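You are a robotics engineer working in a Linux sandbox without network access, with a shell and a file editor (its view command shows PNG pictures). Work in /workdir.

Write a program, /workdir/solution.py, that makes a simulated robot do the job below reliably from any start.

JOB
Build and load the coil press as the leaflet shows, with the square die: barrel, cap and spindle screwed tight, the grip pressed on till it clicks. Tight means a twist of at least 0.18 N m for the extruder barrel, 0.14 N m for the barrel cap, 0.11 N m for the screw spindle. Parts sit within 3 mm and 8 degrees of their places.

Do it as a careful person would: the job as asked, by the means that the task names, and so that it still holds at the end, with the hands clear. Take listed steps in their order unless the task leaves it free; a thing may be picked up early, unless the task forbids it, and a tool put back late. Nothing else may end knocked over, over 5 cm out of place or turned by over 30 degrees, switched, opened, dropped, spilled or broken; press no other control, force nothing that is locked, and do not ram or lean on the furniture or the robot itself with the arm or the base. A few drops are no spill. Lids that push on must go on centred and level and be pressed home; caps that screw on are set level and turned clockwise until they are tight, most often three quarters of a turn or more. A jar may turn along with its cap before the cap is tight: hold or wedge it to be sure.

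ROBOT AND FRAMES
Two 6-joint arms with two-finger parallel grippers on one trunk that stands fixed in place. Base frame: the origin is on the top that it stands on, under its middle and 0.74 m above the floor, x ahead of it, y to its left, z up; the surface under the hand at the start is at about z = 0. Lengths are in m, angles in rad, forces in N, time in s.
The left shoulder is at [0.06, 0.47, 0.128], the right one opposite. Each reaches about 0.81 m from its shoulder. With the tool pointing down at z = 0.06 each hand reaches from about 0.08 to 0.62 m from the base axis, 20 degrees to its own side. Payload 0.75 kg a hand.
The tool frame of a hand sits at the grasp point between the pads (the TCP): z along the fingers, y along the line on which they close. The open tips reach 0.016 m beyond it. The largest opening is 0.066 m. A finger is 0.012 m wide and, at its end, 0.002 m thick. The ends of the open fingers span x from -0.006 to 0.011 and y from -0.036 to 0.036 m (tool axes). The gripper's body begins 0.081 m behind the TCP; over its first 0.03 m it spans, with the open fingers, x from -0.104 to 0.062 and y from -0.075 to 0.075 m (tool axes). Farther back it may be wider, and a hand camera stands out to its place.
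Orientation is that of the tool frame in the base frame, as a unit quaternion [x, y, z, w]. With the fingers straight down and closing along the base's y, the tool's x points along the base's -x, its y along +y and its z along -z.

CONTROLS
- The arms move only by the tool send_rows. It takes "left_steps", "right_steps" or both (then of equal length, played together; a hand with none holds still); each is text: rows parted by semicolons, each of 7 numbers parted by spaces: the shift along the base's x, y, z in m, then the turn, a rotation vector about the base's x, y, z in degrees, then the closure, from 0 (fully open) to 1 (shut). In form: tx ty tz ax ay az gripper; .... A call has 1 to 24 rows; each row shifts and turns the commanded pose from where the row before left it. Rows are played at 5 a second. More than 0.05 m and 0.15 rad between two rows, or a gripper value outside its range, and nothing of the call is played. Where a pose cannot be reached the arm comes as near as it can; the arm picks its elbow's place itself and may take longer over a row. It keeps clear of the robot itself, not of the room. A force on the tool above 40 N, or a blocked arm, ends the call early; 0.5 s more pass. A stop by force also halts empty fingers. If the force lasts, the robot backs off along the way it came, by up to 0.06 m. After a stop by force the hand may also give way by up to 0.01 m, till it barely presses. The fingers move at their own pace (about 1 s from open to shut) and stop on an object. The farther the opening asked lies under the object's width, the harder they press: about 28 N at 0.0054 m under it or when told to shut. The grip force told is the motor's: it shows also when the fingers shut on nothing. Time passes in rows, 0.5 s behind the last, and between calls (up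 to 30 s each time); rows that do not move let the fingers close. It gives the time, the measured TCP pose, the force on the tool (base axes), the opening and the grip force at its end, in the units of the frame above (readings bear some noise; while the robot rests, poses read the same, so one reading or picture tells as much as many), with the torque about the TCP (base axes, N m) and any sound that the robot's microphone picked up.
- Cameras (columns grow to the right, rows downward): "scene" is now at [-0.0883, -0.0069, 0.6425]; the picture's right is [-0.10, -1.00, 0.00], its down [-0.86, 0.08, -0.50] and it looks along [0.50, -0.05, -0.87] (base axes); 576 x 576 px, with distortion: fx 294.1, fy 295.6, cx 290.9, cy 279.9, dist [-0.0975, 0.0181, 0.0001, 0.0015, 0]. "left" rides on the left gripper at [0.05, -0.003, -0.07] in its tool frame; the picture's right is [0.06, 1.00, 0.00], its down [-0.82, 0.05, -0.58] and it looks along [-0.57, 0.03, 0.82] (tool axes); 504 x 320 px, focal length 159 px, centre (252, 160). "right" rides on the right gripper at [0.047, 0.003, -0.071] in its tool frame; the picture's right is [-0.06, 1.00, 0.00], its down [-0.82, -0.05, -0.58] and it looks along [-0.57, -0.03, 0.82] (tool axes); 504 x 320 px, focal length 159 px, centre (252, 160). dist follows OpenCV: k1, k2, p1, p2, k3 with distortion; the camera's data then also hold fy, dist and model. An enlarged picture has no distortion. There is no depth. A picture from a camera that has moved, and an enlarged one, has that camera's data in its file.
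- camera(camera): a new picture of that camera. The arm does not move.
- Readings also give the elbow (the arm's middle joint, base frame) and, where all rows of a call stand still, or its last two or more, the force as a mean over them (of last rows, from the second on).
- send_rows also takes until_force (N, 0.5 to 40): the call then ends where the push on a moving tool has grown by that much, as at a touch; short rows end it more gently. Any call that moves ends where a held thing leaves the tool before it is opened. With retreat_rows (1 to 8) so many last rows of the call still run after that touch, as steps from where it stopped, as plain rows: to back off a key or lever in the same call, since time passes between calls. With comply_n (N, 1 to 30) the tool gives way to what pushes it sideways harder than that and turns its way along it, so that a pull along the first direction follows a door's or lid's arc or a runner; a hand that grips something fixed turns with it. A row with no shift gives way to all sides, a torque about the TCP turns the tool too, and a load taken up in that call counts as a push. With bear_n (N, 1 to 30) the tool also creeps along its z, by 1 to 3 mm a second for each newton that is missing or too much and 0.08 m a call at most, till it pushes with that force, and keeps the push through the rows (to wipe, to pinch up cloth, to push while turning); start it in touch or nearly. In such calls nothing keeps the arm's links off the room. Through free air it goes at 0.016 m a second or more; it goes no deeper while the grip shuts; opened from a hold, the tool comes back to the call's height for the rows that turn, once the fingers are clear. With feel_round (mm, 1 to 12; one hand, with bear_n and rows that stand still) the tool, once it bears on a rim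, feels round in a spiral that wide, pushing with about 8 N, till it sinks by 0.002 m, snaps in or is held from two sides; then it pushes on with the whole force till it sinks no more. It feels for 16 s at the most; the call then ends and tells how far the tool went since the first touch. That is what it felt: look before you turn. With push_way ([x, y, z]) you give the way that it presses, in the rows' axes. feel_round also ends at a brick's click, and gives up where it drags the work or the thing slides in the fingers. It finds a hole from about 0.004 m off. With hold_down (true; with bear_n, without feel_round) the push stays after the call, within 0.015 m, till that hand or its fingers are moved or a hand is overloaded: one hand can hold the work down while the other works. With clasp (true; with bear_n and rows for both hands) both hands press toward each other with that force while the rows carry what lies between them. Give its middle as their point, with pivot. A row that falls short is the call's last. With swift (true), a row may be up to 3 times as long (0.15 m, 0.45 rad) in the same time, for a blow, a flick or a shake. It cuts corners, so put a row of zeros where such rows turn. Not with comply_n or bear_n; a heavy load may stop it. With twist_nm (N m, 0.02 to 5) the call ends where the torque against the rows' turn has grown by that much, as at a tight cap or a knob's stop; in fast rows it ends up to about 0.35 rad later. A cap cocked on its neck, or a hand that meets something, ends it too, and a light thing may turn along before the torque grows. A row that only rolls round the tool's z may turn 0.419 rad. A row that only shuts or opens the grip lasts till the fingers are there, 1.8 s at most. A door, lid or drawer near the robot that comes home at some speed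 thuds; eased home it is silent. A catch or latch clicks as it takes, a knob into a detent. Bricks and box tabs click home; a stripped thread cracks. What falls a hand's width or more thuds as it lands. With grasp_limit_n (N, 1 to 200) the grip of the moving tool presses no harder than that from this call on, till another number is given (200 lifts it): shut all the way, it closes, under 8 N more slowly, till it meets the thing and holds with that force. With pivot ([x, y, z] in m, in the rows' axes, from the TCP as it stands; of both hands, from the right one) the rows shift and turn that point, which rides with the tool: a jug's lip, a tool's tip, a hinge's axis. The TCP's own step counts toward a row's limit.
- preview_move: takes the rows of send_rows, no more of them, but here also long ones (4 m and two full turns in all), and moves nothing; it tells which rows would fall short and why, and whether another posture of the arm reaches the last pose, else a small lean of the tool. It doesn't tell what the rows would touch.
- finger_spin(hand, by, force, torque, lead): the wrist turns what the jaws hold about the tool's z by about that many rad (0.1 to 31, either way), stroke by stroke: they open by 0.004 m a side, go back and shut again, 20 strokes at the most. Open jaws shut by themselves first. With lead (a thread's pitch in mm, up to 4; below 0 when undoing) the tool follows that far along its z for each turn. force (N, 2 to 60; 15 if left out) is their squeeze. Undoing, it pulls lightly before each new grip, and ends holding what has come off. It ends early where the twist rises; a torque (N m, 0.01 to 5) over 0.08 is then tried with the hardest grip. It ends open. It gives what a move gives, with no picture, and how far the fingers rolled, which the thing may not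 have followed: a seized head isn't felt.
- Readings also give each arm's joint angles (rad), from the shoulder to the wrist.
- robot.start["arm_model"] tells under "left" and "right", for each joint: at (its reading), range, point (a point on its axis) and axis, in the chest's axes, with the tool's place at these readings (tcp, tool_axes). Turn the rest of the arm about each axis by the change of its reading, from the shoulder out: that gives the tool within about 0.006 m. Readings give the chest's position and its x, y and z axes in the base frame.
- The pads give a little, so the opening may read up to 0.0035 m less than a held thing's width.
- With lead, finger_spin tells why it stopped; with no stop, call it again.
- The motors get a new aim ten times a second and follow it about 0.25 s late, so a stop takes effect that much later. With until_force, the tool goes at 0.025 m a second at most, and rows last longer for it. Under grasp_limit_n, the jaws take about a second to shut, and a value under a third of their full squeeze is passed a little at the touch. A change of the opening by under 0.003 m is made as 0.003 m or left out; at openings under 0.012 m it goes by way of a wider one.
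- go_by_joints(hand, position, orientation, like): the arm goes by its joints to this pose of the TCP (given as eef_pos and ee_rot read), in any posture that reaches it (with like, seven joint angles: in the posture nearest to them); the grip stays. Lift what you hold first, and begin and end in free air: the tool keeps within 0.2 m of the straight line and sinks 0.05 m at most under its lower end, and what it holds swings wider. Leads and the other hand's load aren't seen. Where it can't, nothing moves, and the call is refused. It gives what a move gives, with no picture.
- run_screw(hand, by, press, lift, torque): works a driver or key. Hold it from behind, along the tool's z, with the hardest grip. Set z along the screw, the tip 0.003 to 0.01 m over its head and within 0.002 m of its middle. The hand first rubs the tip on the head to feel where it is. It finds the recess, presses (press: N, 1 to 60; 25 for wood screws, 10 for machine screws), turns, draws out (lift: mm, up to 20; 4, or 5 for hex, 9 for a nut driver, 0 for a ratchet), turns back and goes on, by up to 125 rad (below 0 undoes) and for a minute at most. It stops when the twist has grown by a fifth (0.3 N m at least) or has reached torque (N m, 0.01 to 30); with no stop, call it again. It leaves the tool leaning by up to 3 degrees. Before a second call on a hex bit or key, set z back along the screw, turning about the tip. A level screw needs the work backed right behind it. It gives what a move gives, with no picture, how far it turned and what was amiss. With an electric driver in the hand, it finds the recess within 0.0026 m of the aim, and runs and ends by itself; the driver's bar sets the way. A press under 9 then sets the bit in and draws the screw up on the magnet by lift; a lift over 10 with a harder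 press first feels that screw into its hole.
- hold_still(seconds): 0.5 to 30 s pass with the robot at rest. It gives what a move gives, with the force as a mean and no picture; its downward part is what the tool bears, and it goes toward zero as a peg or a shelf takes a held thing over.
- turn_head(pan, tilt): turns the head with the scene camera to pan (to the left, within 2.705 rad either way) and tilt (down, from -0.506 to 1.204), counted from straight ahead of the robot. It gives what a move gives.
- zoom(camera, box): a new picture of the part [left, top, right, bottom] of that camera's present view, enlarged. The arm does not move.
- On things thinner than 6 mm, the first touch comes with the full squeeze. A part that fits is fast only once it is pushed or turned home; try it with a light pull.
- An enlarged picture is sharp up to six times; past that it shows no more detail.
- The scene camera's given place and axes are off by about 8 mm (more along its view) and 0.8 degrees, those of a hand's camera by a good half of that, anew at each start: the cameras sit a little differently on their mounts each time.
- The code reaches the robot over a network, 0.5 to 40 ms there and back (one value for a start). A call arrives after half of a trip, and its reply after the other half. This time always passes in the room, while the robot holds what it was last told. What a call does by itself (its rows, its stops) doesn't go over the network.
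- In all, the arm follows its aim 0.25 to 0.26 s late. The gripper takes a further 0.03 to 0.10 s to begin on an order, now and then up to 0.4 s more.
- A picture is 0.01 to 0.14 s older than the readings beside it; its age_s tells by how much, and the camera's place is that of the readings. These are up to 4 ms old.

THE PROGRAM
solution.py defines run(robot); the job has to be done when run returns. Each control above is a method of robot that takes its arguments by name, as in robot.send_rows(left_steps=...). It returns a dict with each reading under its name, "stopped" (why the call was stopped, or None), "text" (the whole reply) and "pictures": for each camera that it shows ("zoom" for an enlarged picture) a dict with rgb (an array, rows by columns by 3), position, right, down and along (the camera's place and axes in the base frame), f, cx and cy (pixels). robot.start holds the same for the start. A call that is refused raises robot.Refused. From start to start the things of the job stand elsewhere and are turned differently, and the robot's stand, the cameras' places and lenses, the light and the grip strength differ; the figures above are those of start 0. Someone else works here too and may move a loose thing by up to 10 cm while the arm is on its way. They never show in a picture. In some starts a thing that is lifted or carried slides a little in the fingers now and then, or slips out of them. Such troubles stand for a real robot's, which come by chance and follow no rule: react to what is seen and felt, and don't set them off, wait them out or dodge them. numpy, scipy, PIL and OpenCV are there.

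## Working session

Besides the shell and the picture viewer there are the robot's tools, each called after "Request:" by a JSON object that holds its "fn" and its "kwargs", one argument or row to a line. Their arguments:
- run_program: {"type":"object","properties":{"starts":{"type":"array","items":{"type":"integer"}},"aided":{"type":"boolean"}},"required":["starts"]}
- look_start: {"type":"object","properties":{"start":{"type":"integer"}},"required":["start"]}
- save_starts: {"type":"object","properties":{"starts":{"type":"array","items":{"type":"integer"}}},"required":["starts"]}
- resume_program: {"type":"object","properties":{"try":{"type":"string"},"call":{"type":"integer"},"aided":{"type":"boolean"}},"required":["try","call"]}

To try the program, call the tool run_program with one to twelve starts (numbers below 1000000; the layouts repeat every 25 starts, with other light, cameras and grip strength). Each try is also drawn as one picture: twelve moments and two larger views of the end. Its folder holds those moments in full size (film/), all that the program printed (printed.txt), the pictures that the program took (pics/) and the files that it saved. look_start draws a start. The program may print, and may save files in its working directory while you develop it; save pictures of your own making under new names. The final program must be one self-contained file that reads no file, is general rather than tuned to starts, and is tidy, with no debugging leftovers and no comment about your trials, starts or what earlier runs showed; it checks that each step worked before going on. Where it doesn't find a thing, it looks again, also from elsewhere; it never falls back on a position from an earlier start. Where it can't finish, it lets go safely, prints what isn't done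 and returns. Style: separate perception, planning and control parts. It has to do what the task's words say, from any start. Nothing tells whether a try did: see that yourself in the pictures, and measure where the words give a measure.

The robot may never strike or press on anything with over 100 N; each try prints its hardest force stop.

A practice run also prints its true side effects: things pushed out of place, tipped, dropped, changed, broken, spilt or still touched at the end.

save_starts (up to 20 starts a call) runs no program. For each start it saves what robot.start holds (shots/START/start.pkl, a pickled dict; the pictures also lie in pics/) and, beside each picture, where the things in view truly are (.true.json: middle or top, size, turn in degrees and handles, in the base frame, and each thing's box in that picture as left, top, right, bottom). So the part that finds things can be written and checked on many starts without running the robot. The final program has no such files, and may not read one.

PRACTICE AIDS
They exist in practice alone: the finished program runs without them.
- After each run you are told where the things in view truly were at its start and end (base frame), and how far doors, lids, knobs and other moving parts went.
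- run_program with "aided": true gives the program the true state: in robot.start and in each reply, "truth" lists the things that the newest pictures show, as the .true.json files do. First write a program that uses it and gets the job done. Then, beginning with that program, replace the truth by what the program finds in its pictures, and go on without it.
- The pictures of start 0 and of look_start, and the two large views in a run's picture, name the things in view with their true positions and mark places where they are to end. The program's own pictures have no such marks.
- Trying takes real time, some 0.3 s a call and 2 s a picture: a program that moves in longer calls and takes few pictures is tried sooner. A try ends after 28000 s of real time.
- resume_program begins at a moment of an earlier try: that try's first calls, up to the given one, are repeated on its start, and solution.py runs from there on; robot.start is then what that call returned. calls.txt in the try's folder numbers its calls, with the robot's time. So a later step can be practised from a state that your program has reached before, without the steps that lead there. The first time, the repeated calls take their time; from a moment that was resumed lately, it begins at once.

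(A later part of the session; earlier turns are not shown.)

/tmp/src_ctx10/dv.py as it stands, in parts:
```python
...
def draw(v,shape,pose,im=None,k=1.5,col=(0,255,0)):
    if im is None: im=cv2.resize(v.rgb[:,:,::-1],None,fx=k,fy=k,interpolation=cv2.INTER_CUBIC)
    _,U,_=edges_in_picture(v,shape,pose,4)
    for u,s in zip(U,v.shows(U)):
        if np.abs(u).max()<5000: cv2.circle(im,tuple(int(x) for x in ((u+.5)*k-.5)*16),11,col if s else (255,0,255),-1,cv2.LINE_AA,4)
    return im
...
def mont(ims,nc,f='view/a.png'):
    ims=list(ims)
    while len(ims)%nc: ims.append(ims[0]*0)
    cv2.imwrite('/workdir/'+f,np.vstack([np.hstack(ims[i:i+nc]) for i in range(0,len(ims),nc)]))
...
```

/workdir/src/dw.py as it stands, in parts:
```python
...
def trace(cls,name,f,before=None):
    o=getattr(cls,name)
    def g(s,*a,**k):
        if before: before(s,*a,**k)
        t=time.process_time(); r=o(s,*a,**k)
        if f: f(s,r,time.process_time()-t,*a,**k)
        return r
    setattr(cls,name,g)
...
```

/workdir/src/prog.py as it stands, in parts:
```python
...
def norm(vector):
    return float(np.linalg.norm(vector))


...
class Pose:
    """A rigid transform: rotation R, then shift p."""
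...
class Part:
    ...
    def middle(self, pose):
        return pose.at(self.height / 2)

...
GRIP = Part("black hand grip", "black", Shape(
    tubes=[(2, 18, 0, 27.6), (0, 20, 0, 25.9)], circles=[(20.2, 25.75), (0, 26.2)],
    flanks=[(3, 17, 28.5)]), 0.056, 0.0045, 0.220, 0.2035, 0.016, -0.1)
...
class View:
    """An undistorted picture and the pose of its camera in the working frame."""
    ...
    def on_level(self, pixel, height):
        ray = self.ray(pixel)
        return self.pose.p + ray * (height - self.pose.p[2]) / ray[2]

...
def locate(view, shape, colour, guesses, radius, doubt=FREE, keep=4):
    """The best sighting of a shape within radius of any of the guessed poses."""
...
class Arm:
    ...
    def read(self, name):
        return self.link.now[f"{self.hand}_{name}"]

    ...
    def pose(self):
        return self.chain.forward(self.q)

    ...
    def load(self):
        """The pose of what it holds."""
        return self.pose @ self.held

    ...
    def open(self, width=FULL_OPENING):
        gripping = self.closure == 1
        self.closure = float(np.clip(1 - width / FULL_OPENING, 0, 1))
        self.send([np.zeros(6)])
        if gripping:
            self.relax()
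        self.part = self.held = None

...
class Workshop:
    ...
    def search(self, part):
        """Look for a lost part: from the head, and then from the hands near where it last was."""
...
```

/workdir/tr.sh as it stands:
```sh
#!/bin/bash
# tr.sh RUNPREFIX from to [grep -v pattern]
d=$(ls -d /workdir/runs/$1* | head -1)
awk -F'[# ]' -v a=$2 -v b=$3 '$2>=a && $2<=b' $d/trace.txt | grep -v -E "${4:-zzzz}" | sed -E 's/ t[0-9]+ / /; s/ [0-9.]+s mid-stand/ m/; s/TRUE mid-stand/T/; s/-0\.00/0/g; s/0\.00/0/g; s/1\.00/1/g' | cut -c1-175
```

View /workdir/view/a.png

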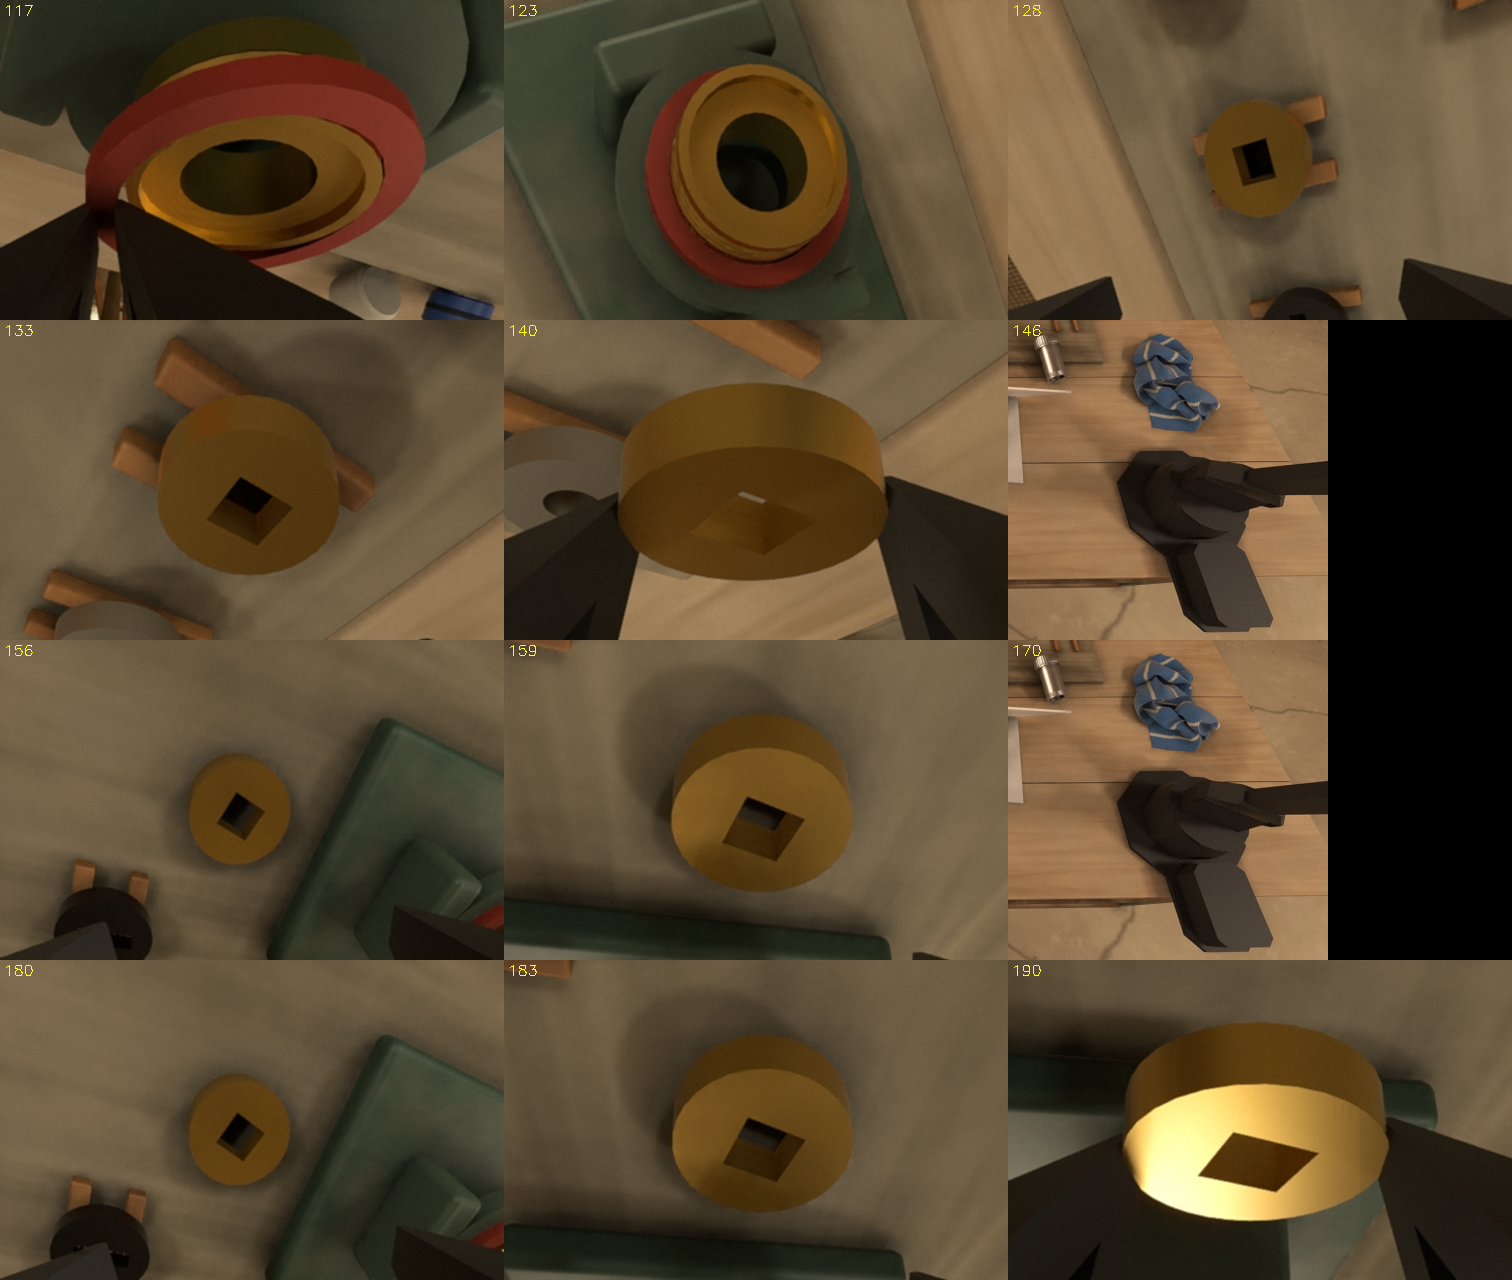

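```bash
cd /workdir && cat src/dw.py | head -120; ./tr.sh 073_start1102 706 780 | grep -v "place \|delivery\|foot" | cut -c1-170 | head -70
```

```text
"""Practice wrapper round prog: traces to a file, crops, checkpoints."""
from dv import *
import prog, copyreg, traceback, builtins
S=type('S',(),dict(n=0,crops=0,shop=None,truth={},wall={},t=0.,t0=time.time(),f=None,log=[]))
def say(*a):
    if S.f is None: S.f=open('trace.txt','a',buffering=1)
    builtins.print('#%d t%.0f'%(S.n,S.t),*a,file=S.f)
def pr(*a):
    say('>>',*a); builtins.print('#%d'%S.n,*a)
prog.print=pr
def tdict(r):
    t=r.get('truth')
    if t is None: return {}
    return {x['name']:x for x in (t['things'] if isinstance(t,dict) else t)}
_call=Link.__call__
def call(s,control,**k):
    w=time.time()
    try: r=_call(s,control,**k)
    finally: S.n+=1
    S.wall[control]=S.wall.get(control,np.zeros(3))+[1,time.time()-w,sum(v.count(';')+1 for a,v in k.items() if 'steps' in a)]
    S.t=r.get('t',S.t); S.truth.update(tdict(r)); S.fresh=tdict(r)
    S.log.append((control,k,{a:b for a,b in r.items() if a not in('pictures','truth')}))
    if r.get('stopped'): say('STOP',r['stopped'][:110])
    if control=='send_rows':
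        h=[l for l in r['text'].split('\n') if 'heard' in l or 'short' in l]
        if h: say('TEXT',h)
    return r
Link.__call__=call
STATIC={**{p.name:p for p in vars(prog).values() if isinstance(p,Part)},**{'rails '+k.name:p for k,p in RAILS.items()}}
def getpart(n): return STATIC[n]
def mkpart(d): return Part(**d)
def redpart(p):
    for k,v in STATIC.items():
        if v is p: return getpart,(k,)
    return mkpart,(dict(vars(p)),)
copyreg.pickle(Part,redpart)
def save(w,tag):
    r=w.link.robot; w.link.robot=None; w.calls=S.n
    pickle.dump(w,open('ck_%s.pkl'%tag,'wb')); w.link.robot=r; say('checkpoint',tag,'call',S.n)
def fix(w):
    h=w.cloths.shape; h.bounds[1][2]=.065; h.give=getattr(h,'give',.004); w.laid_down=getattr(w,"laid_down",[]); w.world.mishaps=getattr(w.world,"mishaps",[]); w.world.folds=getattr(w.world,'folds',np.empty((0,3))); [setattr(a,"cast",getattr(a,"cast",np.zeros(2))) for a in w.arms]
def load(robot,path):
    w=pickle.load(open(path,'rb')); w.link.robot=robot; S.n=w.calls; S.shop=w; fix(w); return w
def trace(cls,name,f,before=None):
    o=getattr(cls,name)
    def g(s,*a,**k):
        if before: before(s,*a,**k)
        t=time.process_time(); r=o(s,*a,**k)
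        if f: f(s,r,time.process_time()-t,*a,**k)
        return r
    setattr(cls,name,g)
def mm(p): return '[%s]'%' '.join('%.1f'%(1000*v) for v in p)
def pp(P): return mm(P.p)+'(%.2f %.2f %.2f)'%tuple(P.axis)
def tr(name):
    t=getattr(S,'fresh',{}).get(name)
    if not t: return ''
    s=S.truth.get('extruder stand'); 
    rel=np.array(t['centre'])-[*s['centre'][:2],s['foot_top_z'][0]] if s and 'foot_top_z' in s else np.array(t['centre'])
    return 'TRUE mid-stand %s y%.0f t%.0f'%(mm(rel),t['yaw'],t['tilt'])
def keep(im,txt):
    os.makedirs('c',exist_ok=True)
    if im.shape[1]<504: im=cv2.copyMakeBorder(im,0,0,0,504-im.shape[1],0)
    cv2.putText(im,'%d #%d %s'%(S.crops,S.n,txt),(3,13),0,0.45,(0,255,255),1,cv2.LINE_AA); cv2.imwrite('c/%03d.jpg'%S.crops,im); S.crops+=1
_look=Arm.look
def look(s,*a,**k):
    S.view=_look(s,*a,**k); return S.view
Arm.look=look
def on_sight(s,r,t,arm,part,guesses,radius,shape=None,doubt=None):
    v=S.view; shape=shape or part.shape
    os.makedirs('v',exist_ok=True)
    pickle.dump(dict(jpg=cv2.imencode('.png',v.rgb)[1],f=v.f,centre=v.centre,pose=v.pose,free=np.packbits(v.free),part=part,guesses=guesses,radius=radius,shape=shape,doubt=doubt,result=r),open('v/%03d.pkl'%S.crops,'wb'))
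    st=s.world.places[STAND]
    say(' c%d'%S.crops,arm.hand[0],part.name[-12:],pp(r.pose),'e%.2f c%.2f s%.2f'%(r.edges,r.colour,r.score),'d',mm(part.middle(r.pose)-part.middle(guesses[0])),'%.1fs'%t,
        *(('mid-stand',mm(part.middle(r.pose)-st.p),tr(part.name)) if tr(part.name) else ()))
    keep(draw(v,shape,r.pose,k=320/v.rgb.shape[0]),'%s e%.2f c%.2f s%.2f'%(part.name,r.edges,r.colour,r.score))
trace(Workshop,'sight',on_sight)
def on_survey(s,r,t):
    for p,P in s.world.places.items():
        if p.name not in('cloths','camera mast','rails'): say('  place',p.name,pp(P),'yaw %.0f'%np.degrees(P.yaw))
    say('survey %.1fs'%t); v=S.table; im=v.rgb[:,:,::-1].copy(); im[v.free==0]=im[v.free==0]*.7
    for p,P in s.world.places.items():
        if p in ORDER+BYSTANDERS+[STAND,BOARD]: draw(v,p.shape,P,im,1)
    cv2.imwrite('survey%d.jpg'%S.n,im)
trace(Workshop,'survey',on_survey)
_over=prog.overhead
def over(*a,**k):
    S.table=_over(*a,**k); return S.table
prog.overhead=over
trace(Workshop,'calibrate',lambda s,r,t,arm: say('calibrated',arm.hand,np.degrees(arm.offsets),mm(arm.shift)))
trace(Workshop,'pick',lambda s,r,t,arm,part,c: say('picked held',pp(arm.held),'op',arm.opening) if r else say('lies otherwise'),
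      lambda s,arm,part,c: say('PICK',arm.hand[0],part.name,'cost %.1f lean %.0f tool'%(c.cost,np.degrees(np.arcsin(-c.grasp.R[2,0]))),np.round((c.source@c.grasp).axis,2),'->',pp(c.target)))
trace(Workshop,'check_load',lambda s,r,t,arm: say('held',pp(arm.held),'op',arm.opening))
trace(Workshop,'lay_down',None,lambda s,arm,c: say('LAY',arm.hand[0],arm.part.name,pp(c.target)))
trace(Workshop,'search',None,lambda s,part: say('SEARCH',part.name))
trace(Workshop,'set_up',lambda s,r,t,pan: save(s,'setup'))
trace(Arm,'shut',lambda s,r,t,n: say('shut',n,'op %.1f F %.0f'%(s.opening*1000,s.read('finger_force'))) if not S.quiet else 0)
S.quiet=False
def on_follow(s,r,t,path,*a,**k):
    if S.lead and s.part:
        st=S.shop.world.places[STAND]; say('    foot',mm(s.load.p-st.p),'aim',mm((s.chain.forward(path[-1])@s.held).p-st.p),'tilt %.2f'%angle_between(s.load.axis,Z),'F',np.round(s.read('wrist_force')).astype(int))
S.lead=False
trace(Arm,'follow',on_follow)
def on_lead(s,r,t,arm,part,level,trim): say('led in',r,mm(arm.load.p-s.stand.p),'tilt %.2f'%angle_between(arm.load.axis,Z),'F',np.round(arm.read('wrist_force')),'op %.1f'%(arm.opening*1000))
trace(Job,'lead_in',on_lead,lambda s,arm,part,level,trim: say('LEAD',arm.hand[0],part.name,'lean %.0f'%np.degrees(angle_between(level.axis,-Z)),'stretch %.2f'%arm.chain.stretch(level),mm(trim)))
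trace(Job,'lead_in',lambda *a: setattr(S,'lead',False),lambda *a: setattr(S,'lead',True))
trace(Job,'hook_on',lambda s,r,t,arm,level,trim: on_lead(s,r,t,arm,RING,level,trim),lambda s,arm,level,trim: say('HOOK',arm.hand[0],'lean %.0f'%np.degrees(angle_between(level.axis,-Z)),'ahead',np.round(unit((level(PINCH)-level(arm.held.p))*[1,1,0]),2),mm(trim)))
trace(Job,'hook_on',lambda *a: setattr(S,'lead',False),lambda *a: setattr(S,'lead',True))
trace(Workshop,'calibrate_by',lambda s,r,t,arm,part,ch: say('by',part.name,r))
trace(Job,'inspect',lambda s,r,t,arm,part,*a,**k: say('  on press',pp(r.pose),'yaw %.0f'%np.degrees(r.pose.yaw)))
def b_stroke(*a): S.quiet=True
def on_stroke(s,r,t,arm,part,start,angle,vig):
    S.quiet=False; L=S.log[-3][2]
    say('stroke %.0f deg v%d Mz %.2f'%(np.degrees(angle),vig,L[arm.hand+'_moment'][2]),'op %.1f F%.0f'%(L[arm.hand+'_opening']*1000,L[arm.hand+'_finger_force']),'TWIST' if r else '')
trace(Job,'stroke',on_stroke,b_stroke)
trace(Arm,'bear_down',lambda s,r,t: setattr(S,'lead',False),lambda s: setattr(S,'lead',True))
trace(Job,'install',None,lambda s,part: (save(s.shop,str(ORDER.index(part))),say('=====',part.name,'wall %.0f'%(time.time()-S.t0))))
trace(Planner,'delivery',lambda s,r,t,part,src: say('  delivery',s.arm.hand[0],'cost %.1f %.1fs'%(r.cost,t)) if not S.quiet else 0)
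_f=prog.ferrying
def ferry2(*a):
    t=time.process_time(); S.quiet=True; r=_f(*a); S.quiet=False; say('  ferry',a[2].hand,'%.1f s cost %.1f'%(time.process_time()-t,r.cost)); return r
#706 >> The screw spindle is in place.
#706 checkpoint 8 call 706
#706 ===== black hand grip wall 1085
#712  c114 l ck hand grip [627.0 255.6 14.4](-0.01 0.38 0.93) e0.95 c0.98 s0.94 d [7.2 3.2 -0.6] m [104.7 349.5 11.2] T [98.0 347.0 8.0] y-41 t23
#713  c115 l ck hand grip [625.1 257.7 19.6](0 0 1) e0.58 c0.98 s0.55 d [-1.7 -1.7 5.9] m [103.0 347.8 17.2] T [98.0 347.0 8.0] y-41 t23
#717  c116 l ck hand grip [624.8 254.4 16.2](-0.02 0.39 0.92) e0.86 c0.93 s0.79 d [-2.2 -1.1 1.9] m [102.5 348.4 13.0] T [98.0 347.0 8.0] y-41 t23
#718  c117 l ck hand grip [620.1 256.8 19.8](0 0 1) e0.33 c0.93 s0.28 d [-4.5 -1.5 4.4] m [98.0 346.9 17.4] T [98.0 347.0 8.0] y-41 t23
#719  c118 l ck hand grip [620.9 260.0 32.5](0.02 -0.39 -0.92) e0.07 c1 s0.07 d [-4.5 -2.1 -0.4] m [98.9 346.3 10.8] T [98.0 347.0 8.0] y-41 t23
#719   ferry left 1.6 s cost 2.7
#719 PICK l black hand grip cost 2.7 lean 24 tool [ 0.37 -0.16 -0.91] -> [412.1 -5.7 12.0](0 0 1)
#723  c119 l ck hand grip [623.2 253.9 13.2](0 0.39 0.92) e0.76 c1 s0.73 d [-2.3 -0.5 -1.3] m [101.1 348.0 10.0] T [98.0 347.0 8.0] y-41 t23
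#729 shut 200 op 54.6 F 33
#731  c120 l ck hand grip [623.7 253.1 51.5](-0.01 0.42 0.91) e0.88 c1 s0.76 d [1.2 -0.7 -1.0] m [101.4 347.4 48.2] T [99.0 346.0 47.0] y-39 t24
#731 held [7.6 -0.8 23.2](-0.41 0.02 -0.91) op 0.0546
#731 picked held [7.6 -0.8 23.2](-0.41 0.02 -0.91) op 0.0546
#731 LAY l black hand grip [412.1 -5.7 12.0](0 0 1)
#733  c121 l ck hand grip [411.2 -6.5 50.4](0.02 0 1) e0.78 c1 s0.68 d [-0.1 0.1 0.1] m [-110.8 83.7 48.0] T [-110.0 76.0 48.0] y-126 t1
#733 held [7.7 -0.8 23.1](-0.41 0.02 -0.91) op 0.0546
#743  c122 r ck hand grip [413.3 -16.1 27.9](-0.18 0.23 0.96) e0.63 c0.94 s0.60 d [-0.8 -7.4 14.5] m [-110.7 76.3 25.0] T [-109.0 76.0 10.0] y-125 t0
#744  c123 r ck hand grip [410.9 -16.9 28.9](-0.04 0.26 0.97) e0.62 c0.95 s0.61 d [0.4 -5.9 -2.0] m [-111.6 75.9 26.1] T [-109.0 76.0 10.0] y-125 t0
#745  c124 r ck hand grip [412.8 -8.3 27.9](-0.16 -0.30 0.94) e0.58 c0.94 s0.52 d [-3.2 -6.9 32.1] m [-110.9 78.8 24.9] T [-109.0 76.0 10.0] y-125 t0
#746  c125 r ck hand grip [411.5 -11.9 18.4](0 0 1) e0.66 c0.90 s0.51 d [1.0 2.4 -10.2] m [-110.6 78.3 16.0] T [-109.0 76.0 10.0] y-125 t0
#749  c126 r ck hand grip [408.8 -15.3 17.5](0.01 0.01 1) e0.81 c0.76 s0.67 d [-3.1 -3.7 3.5] m [-113.2 74.9 15.1] T [-109.0 76.0 10.0] y-125 t0
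#750  c127 r ck hand grip [411.8 -18.3 32.4](0.01 0 -1) e0.05 c1 s0.05 d [0.9 -4.8 -1.6] m [-110.3 71.9 9.9] T [-109.0 76.0 10.0] y-125 t0
#750 PICK r black hand grip cost 1.0 lean 52 tool [-0.    0.79 -0.62] -> [522.1 -90.2 232.4](0 0 1)
#754  c128 r ck hand grip [413.7 -14.2 13.9](-0.01 -0.01 1) e0.90 c1 s0.69 d [2.8 -0.9 -0.1] m [-108.5 75.8 11.5] T [-109.0 76.0 10.0] y-125 t0
#757 shut 200 op 54.9 F 32
#759  c129 r ck hand grip [414.7 -14.4 52.9](-0.01 -0.01 1) e0.78 c1 s0.52 d [-0.6 0.5 -1.1] m [-107.5 75.6 50.5] T [-108.0 76.0 50.0] y-125 t0
#759 held [12.1 0.1 21.0](-0.78 0.01 -0.63) op 0.0549
#759 picked held [12.1 0.1 21.0](-0.78 0.01 -0.63) op 0.0549
#762  c130 r stand [522.6 -88.1 11.1](-0.01 -0.01 1) e0.66 c1 s0.64 d [0.2 1.7 -1.3] 0.6s
#764  c131 r ck hand grip [518.4 -87.7 249.3](0 -0.01 1) e0.74 c1 s0.51 d [-0.0 -0.1 -0.1] m [-2.6 2.8 248.2] T [-1.0 3.0 247.0] y-176 t1
#764 held [12.2 0.1 21.0](-0.78 0.01 -0.63) op 0.0549
#764 LEAD r black hand grip lean 51 stretch 0.85 [0.0 0.0]
#772 led in 0 [-0.5 0.3 207.2] tilt 0.01 F [-21. -16.  -3.] op 54.6
#773  c132 r ck hand grip [516.9 -93.0 221.4](0.01 0.02 1) e0.44 c1 s0.43 d [-3.5 -2.6 3.1] m [-4.0 -2.3 220.3] T [1.0 0.0 216.0] y-177 t3
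#773   on press [-2.6 4.1 210.3](0.02 -0.01 1) yaw -140
#774 TEXT ['heard: snap']
#780  c133 r ck hand grip [517.4 -91.6 219.1](0 0 1) e0.82 c1 s0.80 d [-3.5 -1.1 4.5] m [-3.5 -1.1 218.0] T [0.0 0.0 215.0] y-177 t0
#780   on press [-1.2 3.6 208.0](0 0 1) yaw 0
#780 >> The black hand grip is in place.
#780 >> The coil press is built and loaded.
```

```bash
cd /workdir && cat > /tmp/t.py <<'EOF'
import re,glob,collections,numpy as np
D=collections.defaultdict(list); miss=[]
for f in sorted(glob.glob('runs/0[5-7]*/trace.txt')):
    L=open(f).read().split('\n')
    for i,l in enumerate(L):
        if 'fingers missed' in l or 'did not get down' in l: miss.append((f[5:-10],l))
        if ' picked held ' in l:
            j=i-1
            while ' shut ' not in L[j]: j-=1
            s=[x for x in L[j+1:i] if re.search(r' c\d+ [lr] ',x)]
            if not s: continue
            m=re.search(r' c\d+ [lr] (.*?) \[.* e([\d.]+) .* d \[(.*?)\]',s[0])
            d=np.array(m.group(3).split(),float)
            D[m.group(1)].append((np.linalg.norm(d[:2]),d[2],float(m.group(2)),f[5:-10],l.split()[0]))
for k,v in D.items():
    a=np.array([x[0] for x in v]); print(k,len(v),'median %.1f p90 %.1f max %.1f'%(np.median(a),np.percentile(a,90),a.max()),[(x[3],x[4],round(x[0],1),x[2]) for x in v if x[0]>5.5])
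for m in miss: print(m)
EOF
python /tmp/t.py | cut -c1-400; grep -l "fingers missed\|did not get down" runs/06[0-9]*/printed.txt runs/07*/printed.txt | xargs grep "fingers missed\|did not get down"; ls -d runs/0[5-7]* | wc -l
```

```text
sealing ring 111 median 1.8 p90 2.9 max 7.1 [('055_start240', '#80', np.float64(7.1), 0.45), ('071_start1030', '#99', np.float64(5.7), 0.87)]
square die 101 median 0.8 p90 1.5 max 2.0 []
ruder barrel 123 median 0.7 p90 1.4 max 7.0 [('051_start153', '#150', np.float64(7.0), 0.47)]
ta clay plug 102 median 0.7 p90 1.4 max 2.2 []
te clay plug 115 median 0.6 p90 1.3 max 4.2 []
ruder piston 131 median 0.6 p90 1.3 max 1.9 []
barrel cap 186 median 0.5 p90 1.2 max 9.4 [('065_start426', '#133', np.float64(9.4), 0.36)]
crew spindle 245 median 0.6 p90 1.7 max 15.2 [('054_start216', '#610', np.float64(6.7), 0.68), ('055_start239', '#571', np.float64(5.7), 0.6), ('071_start1026', '#585', np.float64(15.2), 0.43)]
ck hand grip 230 median 1.2 p90 2.3 max 7.3 [('071_start1030', '#985', np.float64(7.3), 0.54)]
('050_start133', '#158 t379 >> Trouble: the fingers missed the square die.')
('050_start140', '#99 t266 >> Trouble: the fingers missed the sealing ring.')
('051_start164', '#102 t256 >> Trouble: the fingers missed the sealing ring.')
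('051_start164', '#116 t282 >> Trouble: the fingers missed the sealing ring.')
('051_start165', '#105 t283 >> Trouble: the fingers missed the sealing ring.')
('053_start180', '#181 t406 >> Trouble: the fingers missed the sealing ring.')
('053_start181', '#78 t237 >> Trouble: the fingers missed the sealing ring.')
('053_start181', '#186 t420 >> Trouble: the fingers missed the square die.')
('053_start181', '#214 t478 >> Trouble: the fingers missed the square die.')
('053_start181', '#232 t508 >> Trouble: the fingers missed the square die.')
('053_start181', '#249 t537 >> Trouble: the fingers missed the square die.')
('053_start181', '#264 t564 >> Trouble: the fingers missed the square die.')
('053_start181', '#278 t590 >> Trouble: the fingers missed the square die.')
('053_start182', '#114 t283 >> Trouble: the fingers missed the sealing ring.')
('053_start188', '#230 t537 >> Trouble: the fingers missed the square die.')
('053_start188', '#241 t550 >> Trouble: the fingers missed the square die.')
('053_start188', '#253 t564 >> Trouble: the fingers missed the square die.')
('053_start188', '#268 t581 >> Trouble: the fingers missed the square die.')
('053_start188', '#281 t596 >> Trouble: the fingers missed the square die.')
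('053_start188', '#292 t609 >> Trouble: the fingers missed the square die.')
('053_start188', '#304 t623 >> Trouble: the fingers missed the square die.')
('053_start188', '#316 t638 >> Trouble: the fingers missed the square die.')
('053_start188', '#327 t652 >> Trouble: the fingers missed the square die.')
('054_start167', '#76 t222 >> Trouble: the fingers missed the sealing ring.')
('054_start167', '#88 t240 >> Trouble: the fingers missed the sealing ring.')
('054_start167', '#100 t257 >> Trouble: the fingers missed the sealing ring.')
('054_start167', '#112 t274 >> Trouble: the fingers missed the sealing ring.')
('054_start167', '#124 t292 >> Trouble: the fingers missed the sealing ring.')
('054_start167', '#136 t309 >> Trouble: the fingers missed the sealing ring.')
('054_start185', '#866 t1753 >> Trouble: the fingers missed the black hand grip.')
('054_start185', '#922 t1840 >> Trouble: the fingers missed the black hand grip.')
('054_start185', '#954 t1890 >> Trouble: the fingers missed the black hand grip.')
('054_start185', '#1180 t2225 >> Trouble: the fingers missed the black hand grip.')
('054_start185', '#1433 t2599 >> Trouble: the fingers missed the black hand grip.')
('054_start185', '#1486 t2680 >> Trouble: the fingers missed the black hand grip.')
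('054_start185', '#1605 t2866 >> Trouble: the fingers missed the black hand grip.')
('054_start211', '#690 t1543 >> Trouble: the fingers missed the black hand grip.')
('054_start221', '#505 t1059 >> Trouble: the fingers missed the screw spindle.')
('055_start235', '#697 t1552 >> Trouble: the fingers missed the black hand grip.')
('055_start235', '#711 t1577 >> Trouble: the fingers missed the black hand grip.')
('055_start235', '#761 t1694 >> Trouble: the fingers missed the black hand grip.')
('055_start235', '#772 t1717 >> Trouble: the fingers missed the black hand grip.')
('055_start235', '#786 t1746 >> Trouble: the fingers missed the black hand grip.')
('055_start235', '#800 t1775 >> Trouble: the fingers missed the black hand grip.')
('055_start239', '#543 t1222 >> Trouble: the fingers missed the screw spindle.')
('063_start339', '#81 t228 >> Trouble: the fingers missed the sealing ring.')
('063_start339', '#393 t823 >> Trouble: the fingers missed the extruder piston.')
('063_start339', '#587 t1280 >> Trouble: the fingers did not get down to the screw spindle.')
('065_start425', '#80 t246 >> flip trouble the fingers missed the black hand grip')
('071_start1023', '#715 t1936 >> Trouble: the fingers missed the black hand grip.')
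('071_start1030', '#82 t250 >> Trouble: the fingers missed the sealing ring.')
runs/063_start339/printed.txt:#81 Trouble: the fingers missed the sealing ring.
runs/063_start339/printed.txt:#393 Trouble: the fingers missed the extruder piston.
runs/063_start339/printed.txt:#587 Trouble: the fingers did not get down to the screw spindle.
runs/064_start1005/printed.txt:Trouble: the fingers missed the screw spindle.
runs/064_start1005/printed.txt:Trouble: the fingers missed the screw spindle.
runs/065_start425/printed.txt:#80 flip trouble the fingers missed the black hand grip
runs/071_start1023/printed.txt:#715 Trouble: the fingers missed the black hand grip.
runs/071_start1030/printed.txt:#82 Trouble: the fingers missed the sealing ring.
runs/072_start1102/printed.txt:Trouble: the fingers missed the black hand grip.
140
```

```bash
cd /workdir && grep -n "^def locate" -A48 src/p2_vision.py | head -120; grep -n "^class View" -A32 src/p2_vision.py; grep -n "^class Sighting" -A28 src/p2_vision.py; grep -n "^GRIP" -A6 src/p1_models.py; grep -n "^FREE\|^CLOSE\|^UPRIGHT\|^RESTING\|^STANDING\|^SNUG" src/p2_vision.py; cat src/dv.py
```

```text
305:def locate(view, shape, colour, guesses, radius, doubt=FREE, keep=4):
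306-    """The best sighting of a shape within radius of any of the guessed poses."""
307-    middle = shape.hull.mean(0)
308-    if radius > 0:
309-        slid = sorted((slide_to_match(view, shape, colour, guess, radius) for guess in guesses),
310-                      key=lambda match: -match[0])
311-        guesses = [pose for _, pose in slid[:keep]]
312-    wide = float(np.clip(0.0016 / view.pixel_size(guesses[0](middle)), 2.5, 7))
313-    long = np.ptp(shape.hull[:, 2]) > 0.075 and doubt[3] > 0.1
314-
315-    def refine(pose, prior, first):
316-        spreads = np.geomspace(first, 1.3, 3 + int(first))
317-        return judge(view, shape, colour, fit_edges(view, shape, pose, spreads, prior, doubt))
318-
319-    def polish(best, prior):
320-        """Start again, as a fit may stop short in distance or, if long, in its direction."""
321-        shares = [share for share in (-0.08, -0.045, -0.02, 0, 0.02, 0.045, 0.08)
322-                  if abs(share) * norm(best.pose(middle) - view.pose.p) < 2 * doubt[2]]
323-        restarts = [product(shares, [0], [0])]
324-        if long:
325-            restarts = [product([0], [0], (-0.13, -0.08, -0.04, 0.04, 0.08, 0.13)),
326-                        product(shares, (-0.16, -0.08, 0, 0.08, 0.16), [0])]
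327-        for changes in restarts:
328-            first, centre = best.pose, best.pose(middle)
329-            sight = centre - view.pose.p
330-            for share, tilt, roll in changes:
331-                turn = rot(tilt * unit(np.cross(first.axis, sight)) + roll * unit(sight))
332-                start = first.turned(turn, centre).shifted(share * sight)
333-                if radius > 0 or doubt is RESTING:
334-                    _, start = slide_to_match(view, shape, None, start, 0.005)
335-                again = refine(start, prior, max(wide / 2, 2))
336-                best = max(best, again, key=lambda seen: seen.score)
337-        if len(shape.ribs) and long:    # a thread also fits some turns off
338-            starts = [best.pose.shifted(0.002 * k * best.pose.axis) for k in range(-6, 7)]
339-            best = max(best, *(refine(start, start, 2.5) for start in starts),
340-                       key=lambda seen: seen.score + seen.edges)
341-        return best
342-
343-    fits = [max(((refine(pose, pose, wide), pose) for pose in guesses),
344-                key=lambda fit: fit[0].score)]
345-    if long and radius > 0.01:      # glints on steel may lead a good guess's first fit astray
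346-        fits += [(Sighting(pose), pose) for pose in guesses[:2]]
347-    return max((polish(*fit) for fit in fits), key=lambda seen: seen.score)
348-
349-
350-def peaks(view, colour, size, count):
351-    """Pixels amid the patches, so many pixels wide, that have most of a colour and of edges."""
352-    size = int(np.clip(size, 5, 150))
353-    tint = shrunk(view.likeness(colour) * view.free, 2)
34:class View:
35-    """An undistorted picture and the pose of its camera in the working frame."""
36-
37-    def __init__(self, picture, pose=None):
38-        self.rgb = picture["rgb"]
39-        self.f = picture["f"]
40-        self.centre = np.array([picture["cx"], picture["cy"]]) - 0.5
41-        self.pose = pose or camera_pose(picture)
42-        self.size = np.array(self.rgb.shape[1::-1])
43-        self.free = np.ones(self.rgb.shape[:2], np.uint8)
44-        self._maps = {}
45-
46-    def project(self, points):
47-        local = (np.asarray(points) - self.pose.p) @ self.pose.R
48-        return self.f * local[..., :2] / np.maximum(local[..., 2:], 1e-3) + self.centre
49-
50-    @property
51-    def matrix(self):
52-        return np.array([[self.f, 0, self.centre[0]], [0, self.f, self.centre[1]], [0, 0, 1]])
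53-
54-    def ray(self, pixel):
55-        return self.pose.R @ np.append((np.asarray(pixel) - self.centre) / self.f, 1)
56-
57-    def on_level(self, pixel, height):
58-        ray = self.ray(pixel)
59-        return self.pose.p + ray * (height - self.pose.p[2]) / ray[2]
60-
61-    def pixel_size(self, point):
62-        return float((point - self.pose.p) @ self.pose.axis) / self.f
63-
64-    def hide(self, points, margin=4):
65-        """Ignore from now on what lies behind the convex body that the points span."""
66-        hull = cv2.convexHull(np.clip(self.project(points), -9000, 9000).astype(np.int32))
184:class Sighting:
185-    pose: Pose
186-    edges: float = 0.0      # share of the expected edges that the picture bears out
187-    colour: float = 0.0     # share of the body that has the expected colour
188-    all_round: float = 0.0  # like edges, but low if one side of the body is hidden or lacking
189-
190-    @property
191-    def score(self):
192-        return self.all_round * (0.3 + 0.7 * self.colour)
193-
194-    @property
195-    def sure(self):
196-        """Whether a sighting from close by can be trusted."""
197-        return self.score > 0.34 and self.edges + self.score > 0.92
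198-
199-
200-def sectors(pixels, normals):
201-    """Masks that part edge pixels by their direction from the middle and by the way they run."""
202-    ways = pixels - (pixels.min(0) + pixels.max(0)) / 2
203-    along = np.linalg.eigh(np.cov(ways.T))[1][:, 1]
204-    axes = np.column_stack([along, along[::-1] * [1, -1]])
205-    ways = ways @ axes / (np.abs(ways @ axes).max(0) + 1e-9)
206-    sector = np.round(np.arctan2(ways[:, 1], ways[:, 0]) / np.pi * 4) % 8
207-    sector += 8 * (np.abs(normals @ along) > 0.6)
208-    return [sector == value for value in np.unique(sector)]
209-
210-
211-def all_round(means, masks):
212-    """A mean of sectors' means that the weakest pull down."""
226:GRIP = Part("black hand grip", "black", Shape(
227-    tubes=[(2, 18, 0, 27.6), (0, 20, 0, 25.9)], circles=[(20.2, 25.75), (0, 26.2)],
228-    flanks=[(3, 17, 28.5)]), 0.056, 0.0045, 0.220, 0.2035, 0.016, -0.1)
229-UNDERSIDES = {CAP: Shape(tubes=[(0, 22, 0, 26.3)], circles=[(0, 21.7)]),
230-              GRIP: Shape(tubes=[(0, 20, 0, 26.2)], circles=[(0, 4.8)])}    # what tells them apart
231-CHARGE = [RED_PLUG, WHITE_PLUG, PISTON]     # these slide down the barrel
232-ORDER = [RING, DIE, BARREL, *CHARGE, CAP, SPINDLE, GRIP]
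24:FREE = np.array([0.02, 0.02, 0.02, 0.2, 0.2, 0.2])
25:CLOSE = np.array([0.004, 0.004, 0.004, 0.2, 0.2, 0.2])
26:SNUG = np.array([0.002, 0.002, 0.004, 0.02, 0.02, 0.2])
27:RESTING = np.array([0.02, 0.02, 0.004, 0.2, 0.2, 0.2])
28:STANDING = np.array([0.02, 0.02, 0.02, 0.03, 0.03, 0.2])
29:UPRIGHT = np.array([0.02, 0.02, 0.02, 0.005, 0.005, 0.2])
"""Practice helpers."""
import pickle,glob,json,time,sys,os
from prog import *
np.set_printoptions(precision=2, suppress=True, linewidth=200)
def draw(v,shape,pose,im=None,k=1.5,col=(0,255,0)):
    if im is None: im=cv2.resize(v.rgb[:,:,::-1],None,fx=k,fy=k,interpolation=cv2.INTER_CUBIC)
    _,U,_=edges_in_picture(v,shape,pose,4)
    for u,s in zip(U,v.shows(U)):
        if np.abs(u).max()<5000: cv2.circle(im,tuple(int(x) for x in ((u+.5)*k-.5)*16),11,col if s else (255,0,255),-1,cv2.LINE_AA,4)
    return im
def crop(v,shape,pose,size=380,txt=''):
    u=v.project(pose(shape.hull)); c=(u.max(0)+u.min(0))/2; k=float(np.clip(size/(np.ptp(u,axis=0).max()*1.25),0.7,5))
    im=draw(v,shape,pose,k=k); im=cv2.getRectSubPix(im,(size,size),tuple(float(x) for x in np.clip(c*k,0,np.array(im.shape[1::-1])-1)))
    cv2.putText(im,txt,(3,13),0,0.42,(0,255,255),1,cv2.LINE_AA); return im
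def mont(ims,nc,f='view/a.png'):
    ims=list(ims)
    while len(ims)%nc: ims.append(ims[0]*0)
    cv2.imwrite('/workdir/'+f,np.vstack([np.hstack(ims[i:i+nc]) for i in range(0,len(ims),nc)]))
def dims(views,poses,make,prm,free,colour=None):
    """Fit shape dimensions and poses together."""
    from scipy.optimize import least_squares
    prm=dict(prm); mk=lambda x:make(type('o',(),{**prm,**dict(zip(free,x))})); x=np.array([prm[k] for k in free],float); K=len(x)
    for sig in (4,3,3,2,2,1.5,1.5,1.2,1.2):
        A=np.zeros((K+6*len(views),)*2); b=np.zeros(len(A)); sh=mk(x)
        for i,(v,P) in enumerate(zip(views,poses)):
            W,u,n=edges_in_picture(v,sh,P,3); d,w=v.nearest_edges(u,n,sig); w=w*v.shows(u)/(1+(d/(.5*sig))**2)
            z=(W-v.pose.p)@v.pose.R; G=np.c_[n,-(n*z[:,:2]).sum(1)/z[:,2]]*v.f/z[:,2:]@v.pose.R.T
            L=P.inv(W); r=np.hypot(L[:,0],L[:,1]); J=np.zeros((len(W),len(A)))
            for j in range(K):
                s2=mk(x+np.eye(K)[j]); dL=np.zeros_like(L)
                for (z0,r0),(z1,r1) in zip(sh.circles,s2.circles):
                    m=(abs(L[:,2]-z0)<1e-6)&(abs(r-r0)<1e-6); dL[m]=np.c_[L[m,:2]*(r1/r0-1),np.full(m.sum(),z1-z0)]
                for (z0,z1,r0),(_,_,r1) in zip(sh.flanks,s2.flanks):
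                    m=(L[:,2]>z0+1e-6)&(L[:,2]<z1-1e-6)&(abs(r-r0)<1e-6); dL[m,:2]=L[m,:2]*(r1/r0-1)
                J[:,j]=(G*(dL@P.R.T)).sum(1)
            J[:,K+6*i:K+6*i+6]=np.c_[G,np.cross(W-P.p,G)]; A+=J.T@(J*w[:,None]); b+=J.T@(w*d)
        s=np.linalg.solve(A+np.diag([3.]*K+([1e4]*3+[1e2]*3)*len(views)),b); x=x+s[:K]
        poses=[Pose(rot(s[K+6*i+3:K+6*i+6])@P.R,P.p+s[K+6*i:K+6*i+3]) for i,P in enumerate(poses)]
    return {k:round(float(a),2) for k,a in zip(free,x)},mk(x),poses
```

```bash
cd /workdir && cat > exp/s21.py <<'EOF'
import sys; sys.path.insert(0,'/workdir/src')
from dv import *
def view(n):
    d=json.load(open(f'/workdir/runs/072_start1102/pics/{n}_zoom.json')); d['rgb']=cv2.imread(f'/workdir/runs/072_start1102/pics/{n}_zoom.png')[:,:,::-1].copy()
    return View(d)
v=view(782); ims=[]
top=v.on_level((248,115),0.032)
for dy,dz in product((-.012,-.004,0.004,.012),(0,.006,-.006)):
    g=Pose(p=top+[0,dy,dz-0.02])
    s=locate(v,GRIP.shape,None,[g],0.01)
    print(dy,dz,np.round(GRIP.middle(s.pose)*1000,1),s.pose.axis,'e %.2f s %.2f'%(s.edges,s.score),s.sure)
    if len(ims)<6 and dz==0: ims.append(draw(v,GRIP.shape,s.pose,k=1))
mont(ims,2)
EOF
OMP_NUM_THREADS=1 python exp/s21.py
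```

```text
-0.012 0 [438.7 -11.7  28.8] [-0.01 -0.13  0.99] e 0.64 s 0.55 True
-0.012 0.006 [438.7 -11.8  28.9] [-0.01 -0.13  0.99] e 0.64 s 0.56 True
-0.012 -0.006 [438.4 -18.   31.3] [ 0.01 -0.17  0.99] e 0.55 s 0.46 True
-0.004 0 [438.7 -11.8  29.6] [-0.   -0.07  1.  ] e 0.90 s 0.72 True
-0.004 0.006 [438.7 -11.8  29.6] [-0.   -0.07  1.  ] e 0.90 s 0.72 True
-0.004 -0.006 [438.7 -11.8  29.6] [-0.   -0.07  1.  ] e 0.90 s 0.72 True
0.004 0 [438.7 -11.8  29.6] [-0.   -0.07  1.  ] e 0.90 s 0.72 True
0.004 0.006 [438.7 -11.8  29.6] [-0.   -0.07  1.  ] e 0.90 s 0.72 True
0.004 -0.006 [438.7 -11.8  29.6] [-0.   -0.07  1.  ] e 0.90 s 0.72 True
0.012 0 [439.  -10.9  30.8] [0.02 0.02 1.  ] e 0.46 s 0.35 False
0.012 0.006 [438.8 -10.2  30.2] [0.02 0.   1.  ] e 0.43 s 0.33 False
0.012 -0.006 [438.4 -10.3  29.8] [-0.01 -0.02  1.  ] e 0.49 s 0.36 False
```

```bash
cd /workdir && awk '$4=="send_rows"{d=$2-p; printf "%s:%.1f ", $1,d} $4=="zoom"{printf "z "} {p=$2}' runs/072_start1124/calls.txt | fold -w 4000 | cut -c1-5200; printf 'def run(robot):\n    print(robot.start.get("stopped"), robot.start["text"][:300])\n' > solution.py
```

```text
3:5.4 4:3.9 5:5.3 6:3.6 z z z z z z z z z z z z 19:35.3 20:3.3 z z 23:6.0 24:5.3 25:1.9 z 27:5.8 z 29:3.5 z 31:6.2 32:5.3 33:2.3 z 35:6.1 z 37:6.2 38:1.1 z 40:6.4 41:1.7 42:5.4 43:2.5 z z 46:5.9 47:5.5 48:4.3 z 50:6.2 51:2.7 z 53:5.1 z 55:6.2 56:3.3 z 58:6.2 59:5.4 60:1.3 z 62:6.4 63:5.4 64:5.3 65:1.5 z 67:4.5 68:5.7 69:2.4 z 71:4.5 72:3.5 z 74:1.8 75:0.9 76:2.3 77:1.5 z 79:6.5 80:1.1 z 82:3.4 z 84:3.1 85:0.9 86:0.9 87:1.0 88:0.9 89:0.9 90:1.0 91:1.7 92:2.0 93:1.7 z 95:1.7 96:1.5 97:1.4 98:5.6 99:1.9 z 101:2.6 102:5.9 103:4.7 z 105:2.5 106:5.4 107:1.9 z 109:1.9 110:0.9 111:0.9 112:1.0 113:1.1 114:1.5 z 116:4.0 117:1.6 118:5.4 119:1.9 z z z z z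 z 126:30.7 127:5.8 128:1.3 z 130:2.7 131:4.4 z 133:1.9 134:0.9 135:0.9 136:1.0 137:1.1 138:2.2 139:1.5 140:5.4 141:2.2 z z z z z z 148:30.7 149:5.8 150:1.1 z 152:2.9 153:4.2 z 155:1.6 156:1.0 157:0.9 158:0.9 159:1.7 160:1.5 z 162:6.2 z 164:1.9 z 166:2.0 167:0.9 168:1.0 169:1.9 170:2.0 171:1.2 172:2.6 z 174:1.4 175:1.6 176:0.9 177:5.6 178:0.7 z 180:3.5 181:5.8 182:0.7 z 184:4.9 185:5.6 186:4.3 z 188:3.1 189:0.9 190:1.0 191:1.6 192:1.3 z 194:7.7 195:5.3 196:2.9 z 198:3.2 z 200:3.0 201:0.9 202:0.9 203:1.0 204:1.9 205:2.1 206:2.2 207:2.5 z 209:2.6 210:1.6 211:0.9 212:5.6 213:2.1 214:2.1 z 216:3.1 217:0.9 218:0.9 219:1.8 220:4.5 221:1.8 222:3.3 223:1.0 224:1.5 225:4.1 226:2.0 227:3.3 228:1.0 229:0.9 230:1.0 231:1.5 232:4.5 233:1.8 234:3.1 235:1.0 236:1.3 237:3.3 238:1.8 239:3.3 z 241:3.3 242:1.4 243:3.3 244:1.8 245:3.3 246:1.0 247:1.3 248:3.4 249:1.7 250:3.4 251:0.9 252:1.5 253:4.2 254:1.7 255:3.4 256:0.9 257:1.6 258:4.5 259:1.8 260:3.3 z 262:3.4 263:1.6 264:4.5 265:1.8 266:3.3 267:1.0 268:1.3 269:2.8 270:1.0 271:1.7 z 273:3.1 274:1.6 275:2.6 276:1.0 277:1.7 278:0.9 279:1.0 280:1.5 281:2.8 282:0.9 283:1.7 z 285:3.1 286:1.5 287:8.4 288:5.5 z 290:3.1 291:3.6 z z z z 296:5.9 297:3.6 z z z z z z 304:26.9 305:5.5 306:3.4 z 308:2.0 309:3.8 z 311:1.5 312:1.0 313:0.9 314:1.1 315:1.5 z 317:5.4 z 319:3.2 z 321:1.9 322:0.9 323:0.9 324:1.0 325:1.7 326:2.3 327:2.8 z 329:1.3 330:1.5 331:0.9 332:5.6 333:1.5 z 335:1.8 336:5.5 337:3.9 338:5.3 339:1.6 z z 342:4.3 343:5.5 344:5.3 345:5.2 z 347:1.8 348:0.9 349:0.9 350:0.9 351:1.0 352:0.9 353:1.5 z 355:5.7 356:2.8 z 358:1.6 359:1.5 360:0.9 361:1.5 362:3.7 363:5.7 364:2.4 365:5.4 366:5.3 367:1.1 z 369:1.7 370:5.5 371:4.3 z 373:1.8 374:0.9 375:0.9 376:1.5 z 378:6.1 379:0.9 z 381:3.4 z 383:1.8 384:0.9 385:1.0 386:1.7 387:2.1 388:2.8 z 390:1.2 391:1.6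 392:0.9 393:5.8 394:1.5 z 396:2.4 397:5.8 398:4.5 399:5.6 400:1.3 z z 403:6.4 404:2.3 z 406:2.0 407:0.9 408:1.0 409:0.9 410:0.9 411:0.9 412:1.0 413:1.1 414:1.5 z 416:6.1 417:1.5 z 419:2.0 420:1.5 421:1.0 422:1.5 423:4.5 424:5.7 425:2.1 426:5.4 427:5.3 428:1.2 z 430:2.3 431:5.6 432:4.3 z 434:2.0 435:0.9 436:1.0 437:0.9 438:1.5 z 440:6.9 441:0.9 z 443:3.6 z 445:2.1 446:1.0 447:1.9 448:2.3 449:2.6 z 451:1.7 452:1.5 453:1.0 454:5.8 455:1.5 z 457:14.0 458:5.7 459:3.2 z z 462:2.5 463:5.5 464:1.0 z 466:1.9 467:0.9 468:0.9 469:1.0 470:0.9 471:0.9 472:1.0 473:0.9 474:0.9 475:1.5 476:1.5 z 478:5.3 z 480:4.1 z 482:1.9 483:1.0 484:1.9 485:2.2 486:2.1 487:2.6 z 489:1.6 490:1.5 491:0.8 492:5.5 493:1.2 494:1.5 z 496:2.1 497:0.9 498:1.0 499:1.5 500:3.5 501:1.8 502:2.7 503:1.0 504:1.3 505:3.6 506:1.7 507:2.9 508:0.9 509:1.3 510:3.2 511:1.8 512:2.9 513:0.9 514:1.6 515:3.5 516:1.8 517:2.7 z 519:2.1 520:0.9 521:1.3 522:3.2 523:1.8 524:2.7 525:0.9 526:1.4 527:3.5 528:1.8 529:2.9 530:1.0 531:1.5 532:3.5 533:1.8 534:2.7 535:1.0 536:1.3 537:3.6 538:1.7 539:2.8 z 541:2.0 542:1.5 543:3.2 544:1.7 545:2.7 546:1.0 547:1.3 548:3.6 549:1.7 550:2.8 551:0.9 552:1.3 553:3.2 554:1.8 555:2.7 556:0.9 557:1.4 558:2.7 559:1.8 560:2.7 z 562:2.0 563:1.5 564:3.6 565:1.7 566:2.8 567:0.9 568:1.6 569:4.0 570:0.9 571:2.7 z 573:1.8 574:1.6 575:1.1 576:1.8 577:1.1 578:1.0 579:0.9 580:1.4 581:1.0 582:1.8 583:1.0 z 585:1.7 586:1.5 587:5.6 588:6.0 589:1.6 590:5.5 591:2.5 z z 594:17.9 595:5.5 z 597:4.2 598:0.9 599:1.0 600:0.9 601:0.9 602:1.0 603:1.1 604:1.5 z 606:8.5 z 6
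08:5.1 609:1.8 610:0.9 611:1.5 612:3.7 613:5.8 614:3.0 615:5.4 616:5.4 617:1.5 z 619:9.9 620:6.8 621:5.3 622:5.4 623:2.3 z 625:4.3 626:1.0 627:0.9 628:0.9 629:1.0 630:0.9 631:1.0 632:0.9 633:0.9 634:1.2 635:1.5 z 637:9.6 638:4.9 z 640:3.1 z 642:4.2 643:1.9 644:2.1 645:1.0 646:2.5 z 648:6.8 649:1.6 650:1.1 651:5.5 652:1.5 z 654:5.1 655:1.9 656:2.7 657:1.8 658:2.7 659:1.0 660:1.3 661:3.9 662:2.2 663:2.8 664:0.9 665:1.3 666:4.0 667:1.7 668:2.8 669:0.9 670:1.4 671:3.9 672:1.8 673:2.7 z 675:5.5 676:0.9 677:1.6 678:2.7 679:1.8 680:2.7 681:0.9 682:1.2 683:3.5 684:1.8 685:2.7 686:1.0 687:1.3 688:3.5 689:1.8 690:2.7 691:1.0 692:0.9 693:1.1 694:4.0 695:1.8 696:2.7 z 698:5.7 699:1.2 700:3.1 701:1.8 702:2.7 703:0.9 704:1.2 705:3.1 706:1.8 707:2.7 708:1.0 709:1.1 710:3.5 711:1.8 712:2.8 713:1.0 714:0.9 715:1.2 716:3.9 717:1.8 718:2.7 z 720:5.6 721:1.3 722:3.5 723:1.8 724:2.7 725:1.0 726:1.1 727:3.2 728:1.5 729:2.7 z 731:5.5 732:1.1 733:4.0 734:1.7 735:2.8 736:0.9 737:1.3 738:4.4 739:1.7 740:2.8 z 742:5.4 743:0.9 744:1.8 745:1.0 746:1.3 747:0.9 748:0.9 749:1.0 750:1.9 751:0.9 752:1.6 z 754:4.5 755:1.5 756:3.0 757:5.7 758:1.3 759:5.4 760:0.7 z 762:2.9 z z 765:11.2 766:4.0 z 768:1.8 769:1.4 770:1.5 z 772:3.9 z 774:1.6 775:1.7 776:1.0 777:1.5 778:6.7 779:5.6 780:3.8 781:5.5 782:5.3 783:2.3 z z z 787:6.1 788:2.8 z z 791:1.8 792:4.8 z 794:1.7 795:0.9 796:1.0 797:1.4 798:1.5 z 800:6.7 801:5.3 802:1.6 z 804:2.9 z 806:1.8 807:0.9 808:1.8 809:2.1 810:1.7 z 812:2.0 813:0.9 814:1.8 815:1.5 816:0.7 817:5.6 818:3.5 z 820:5.6 821:2.6 
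```

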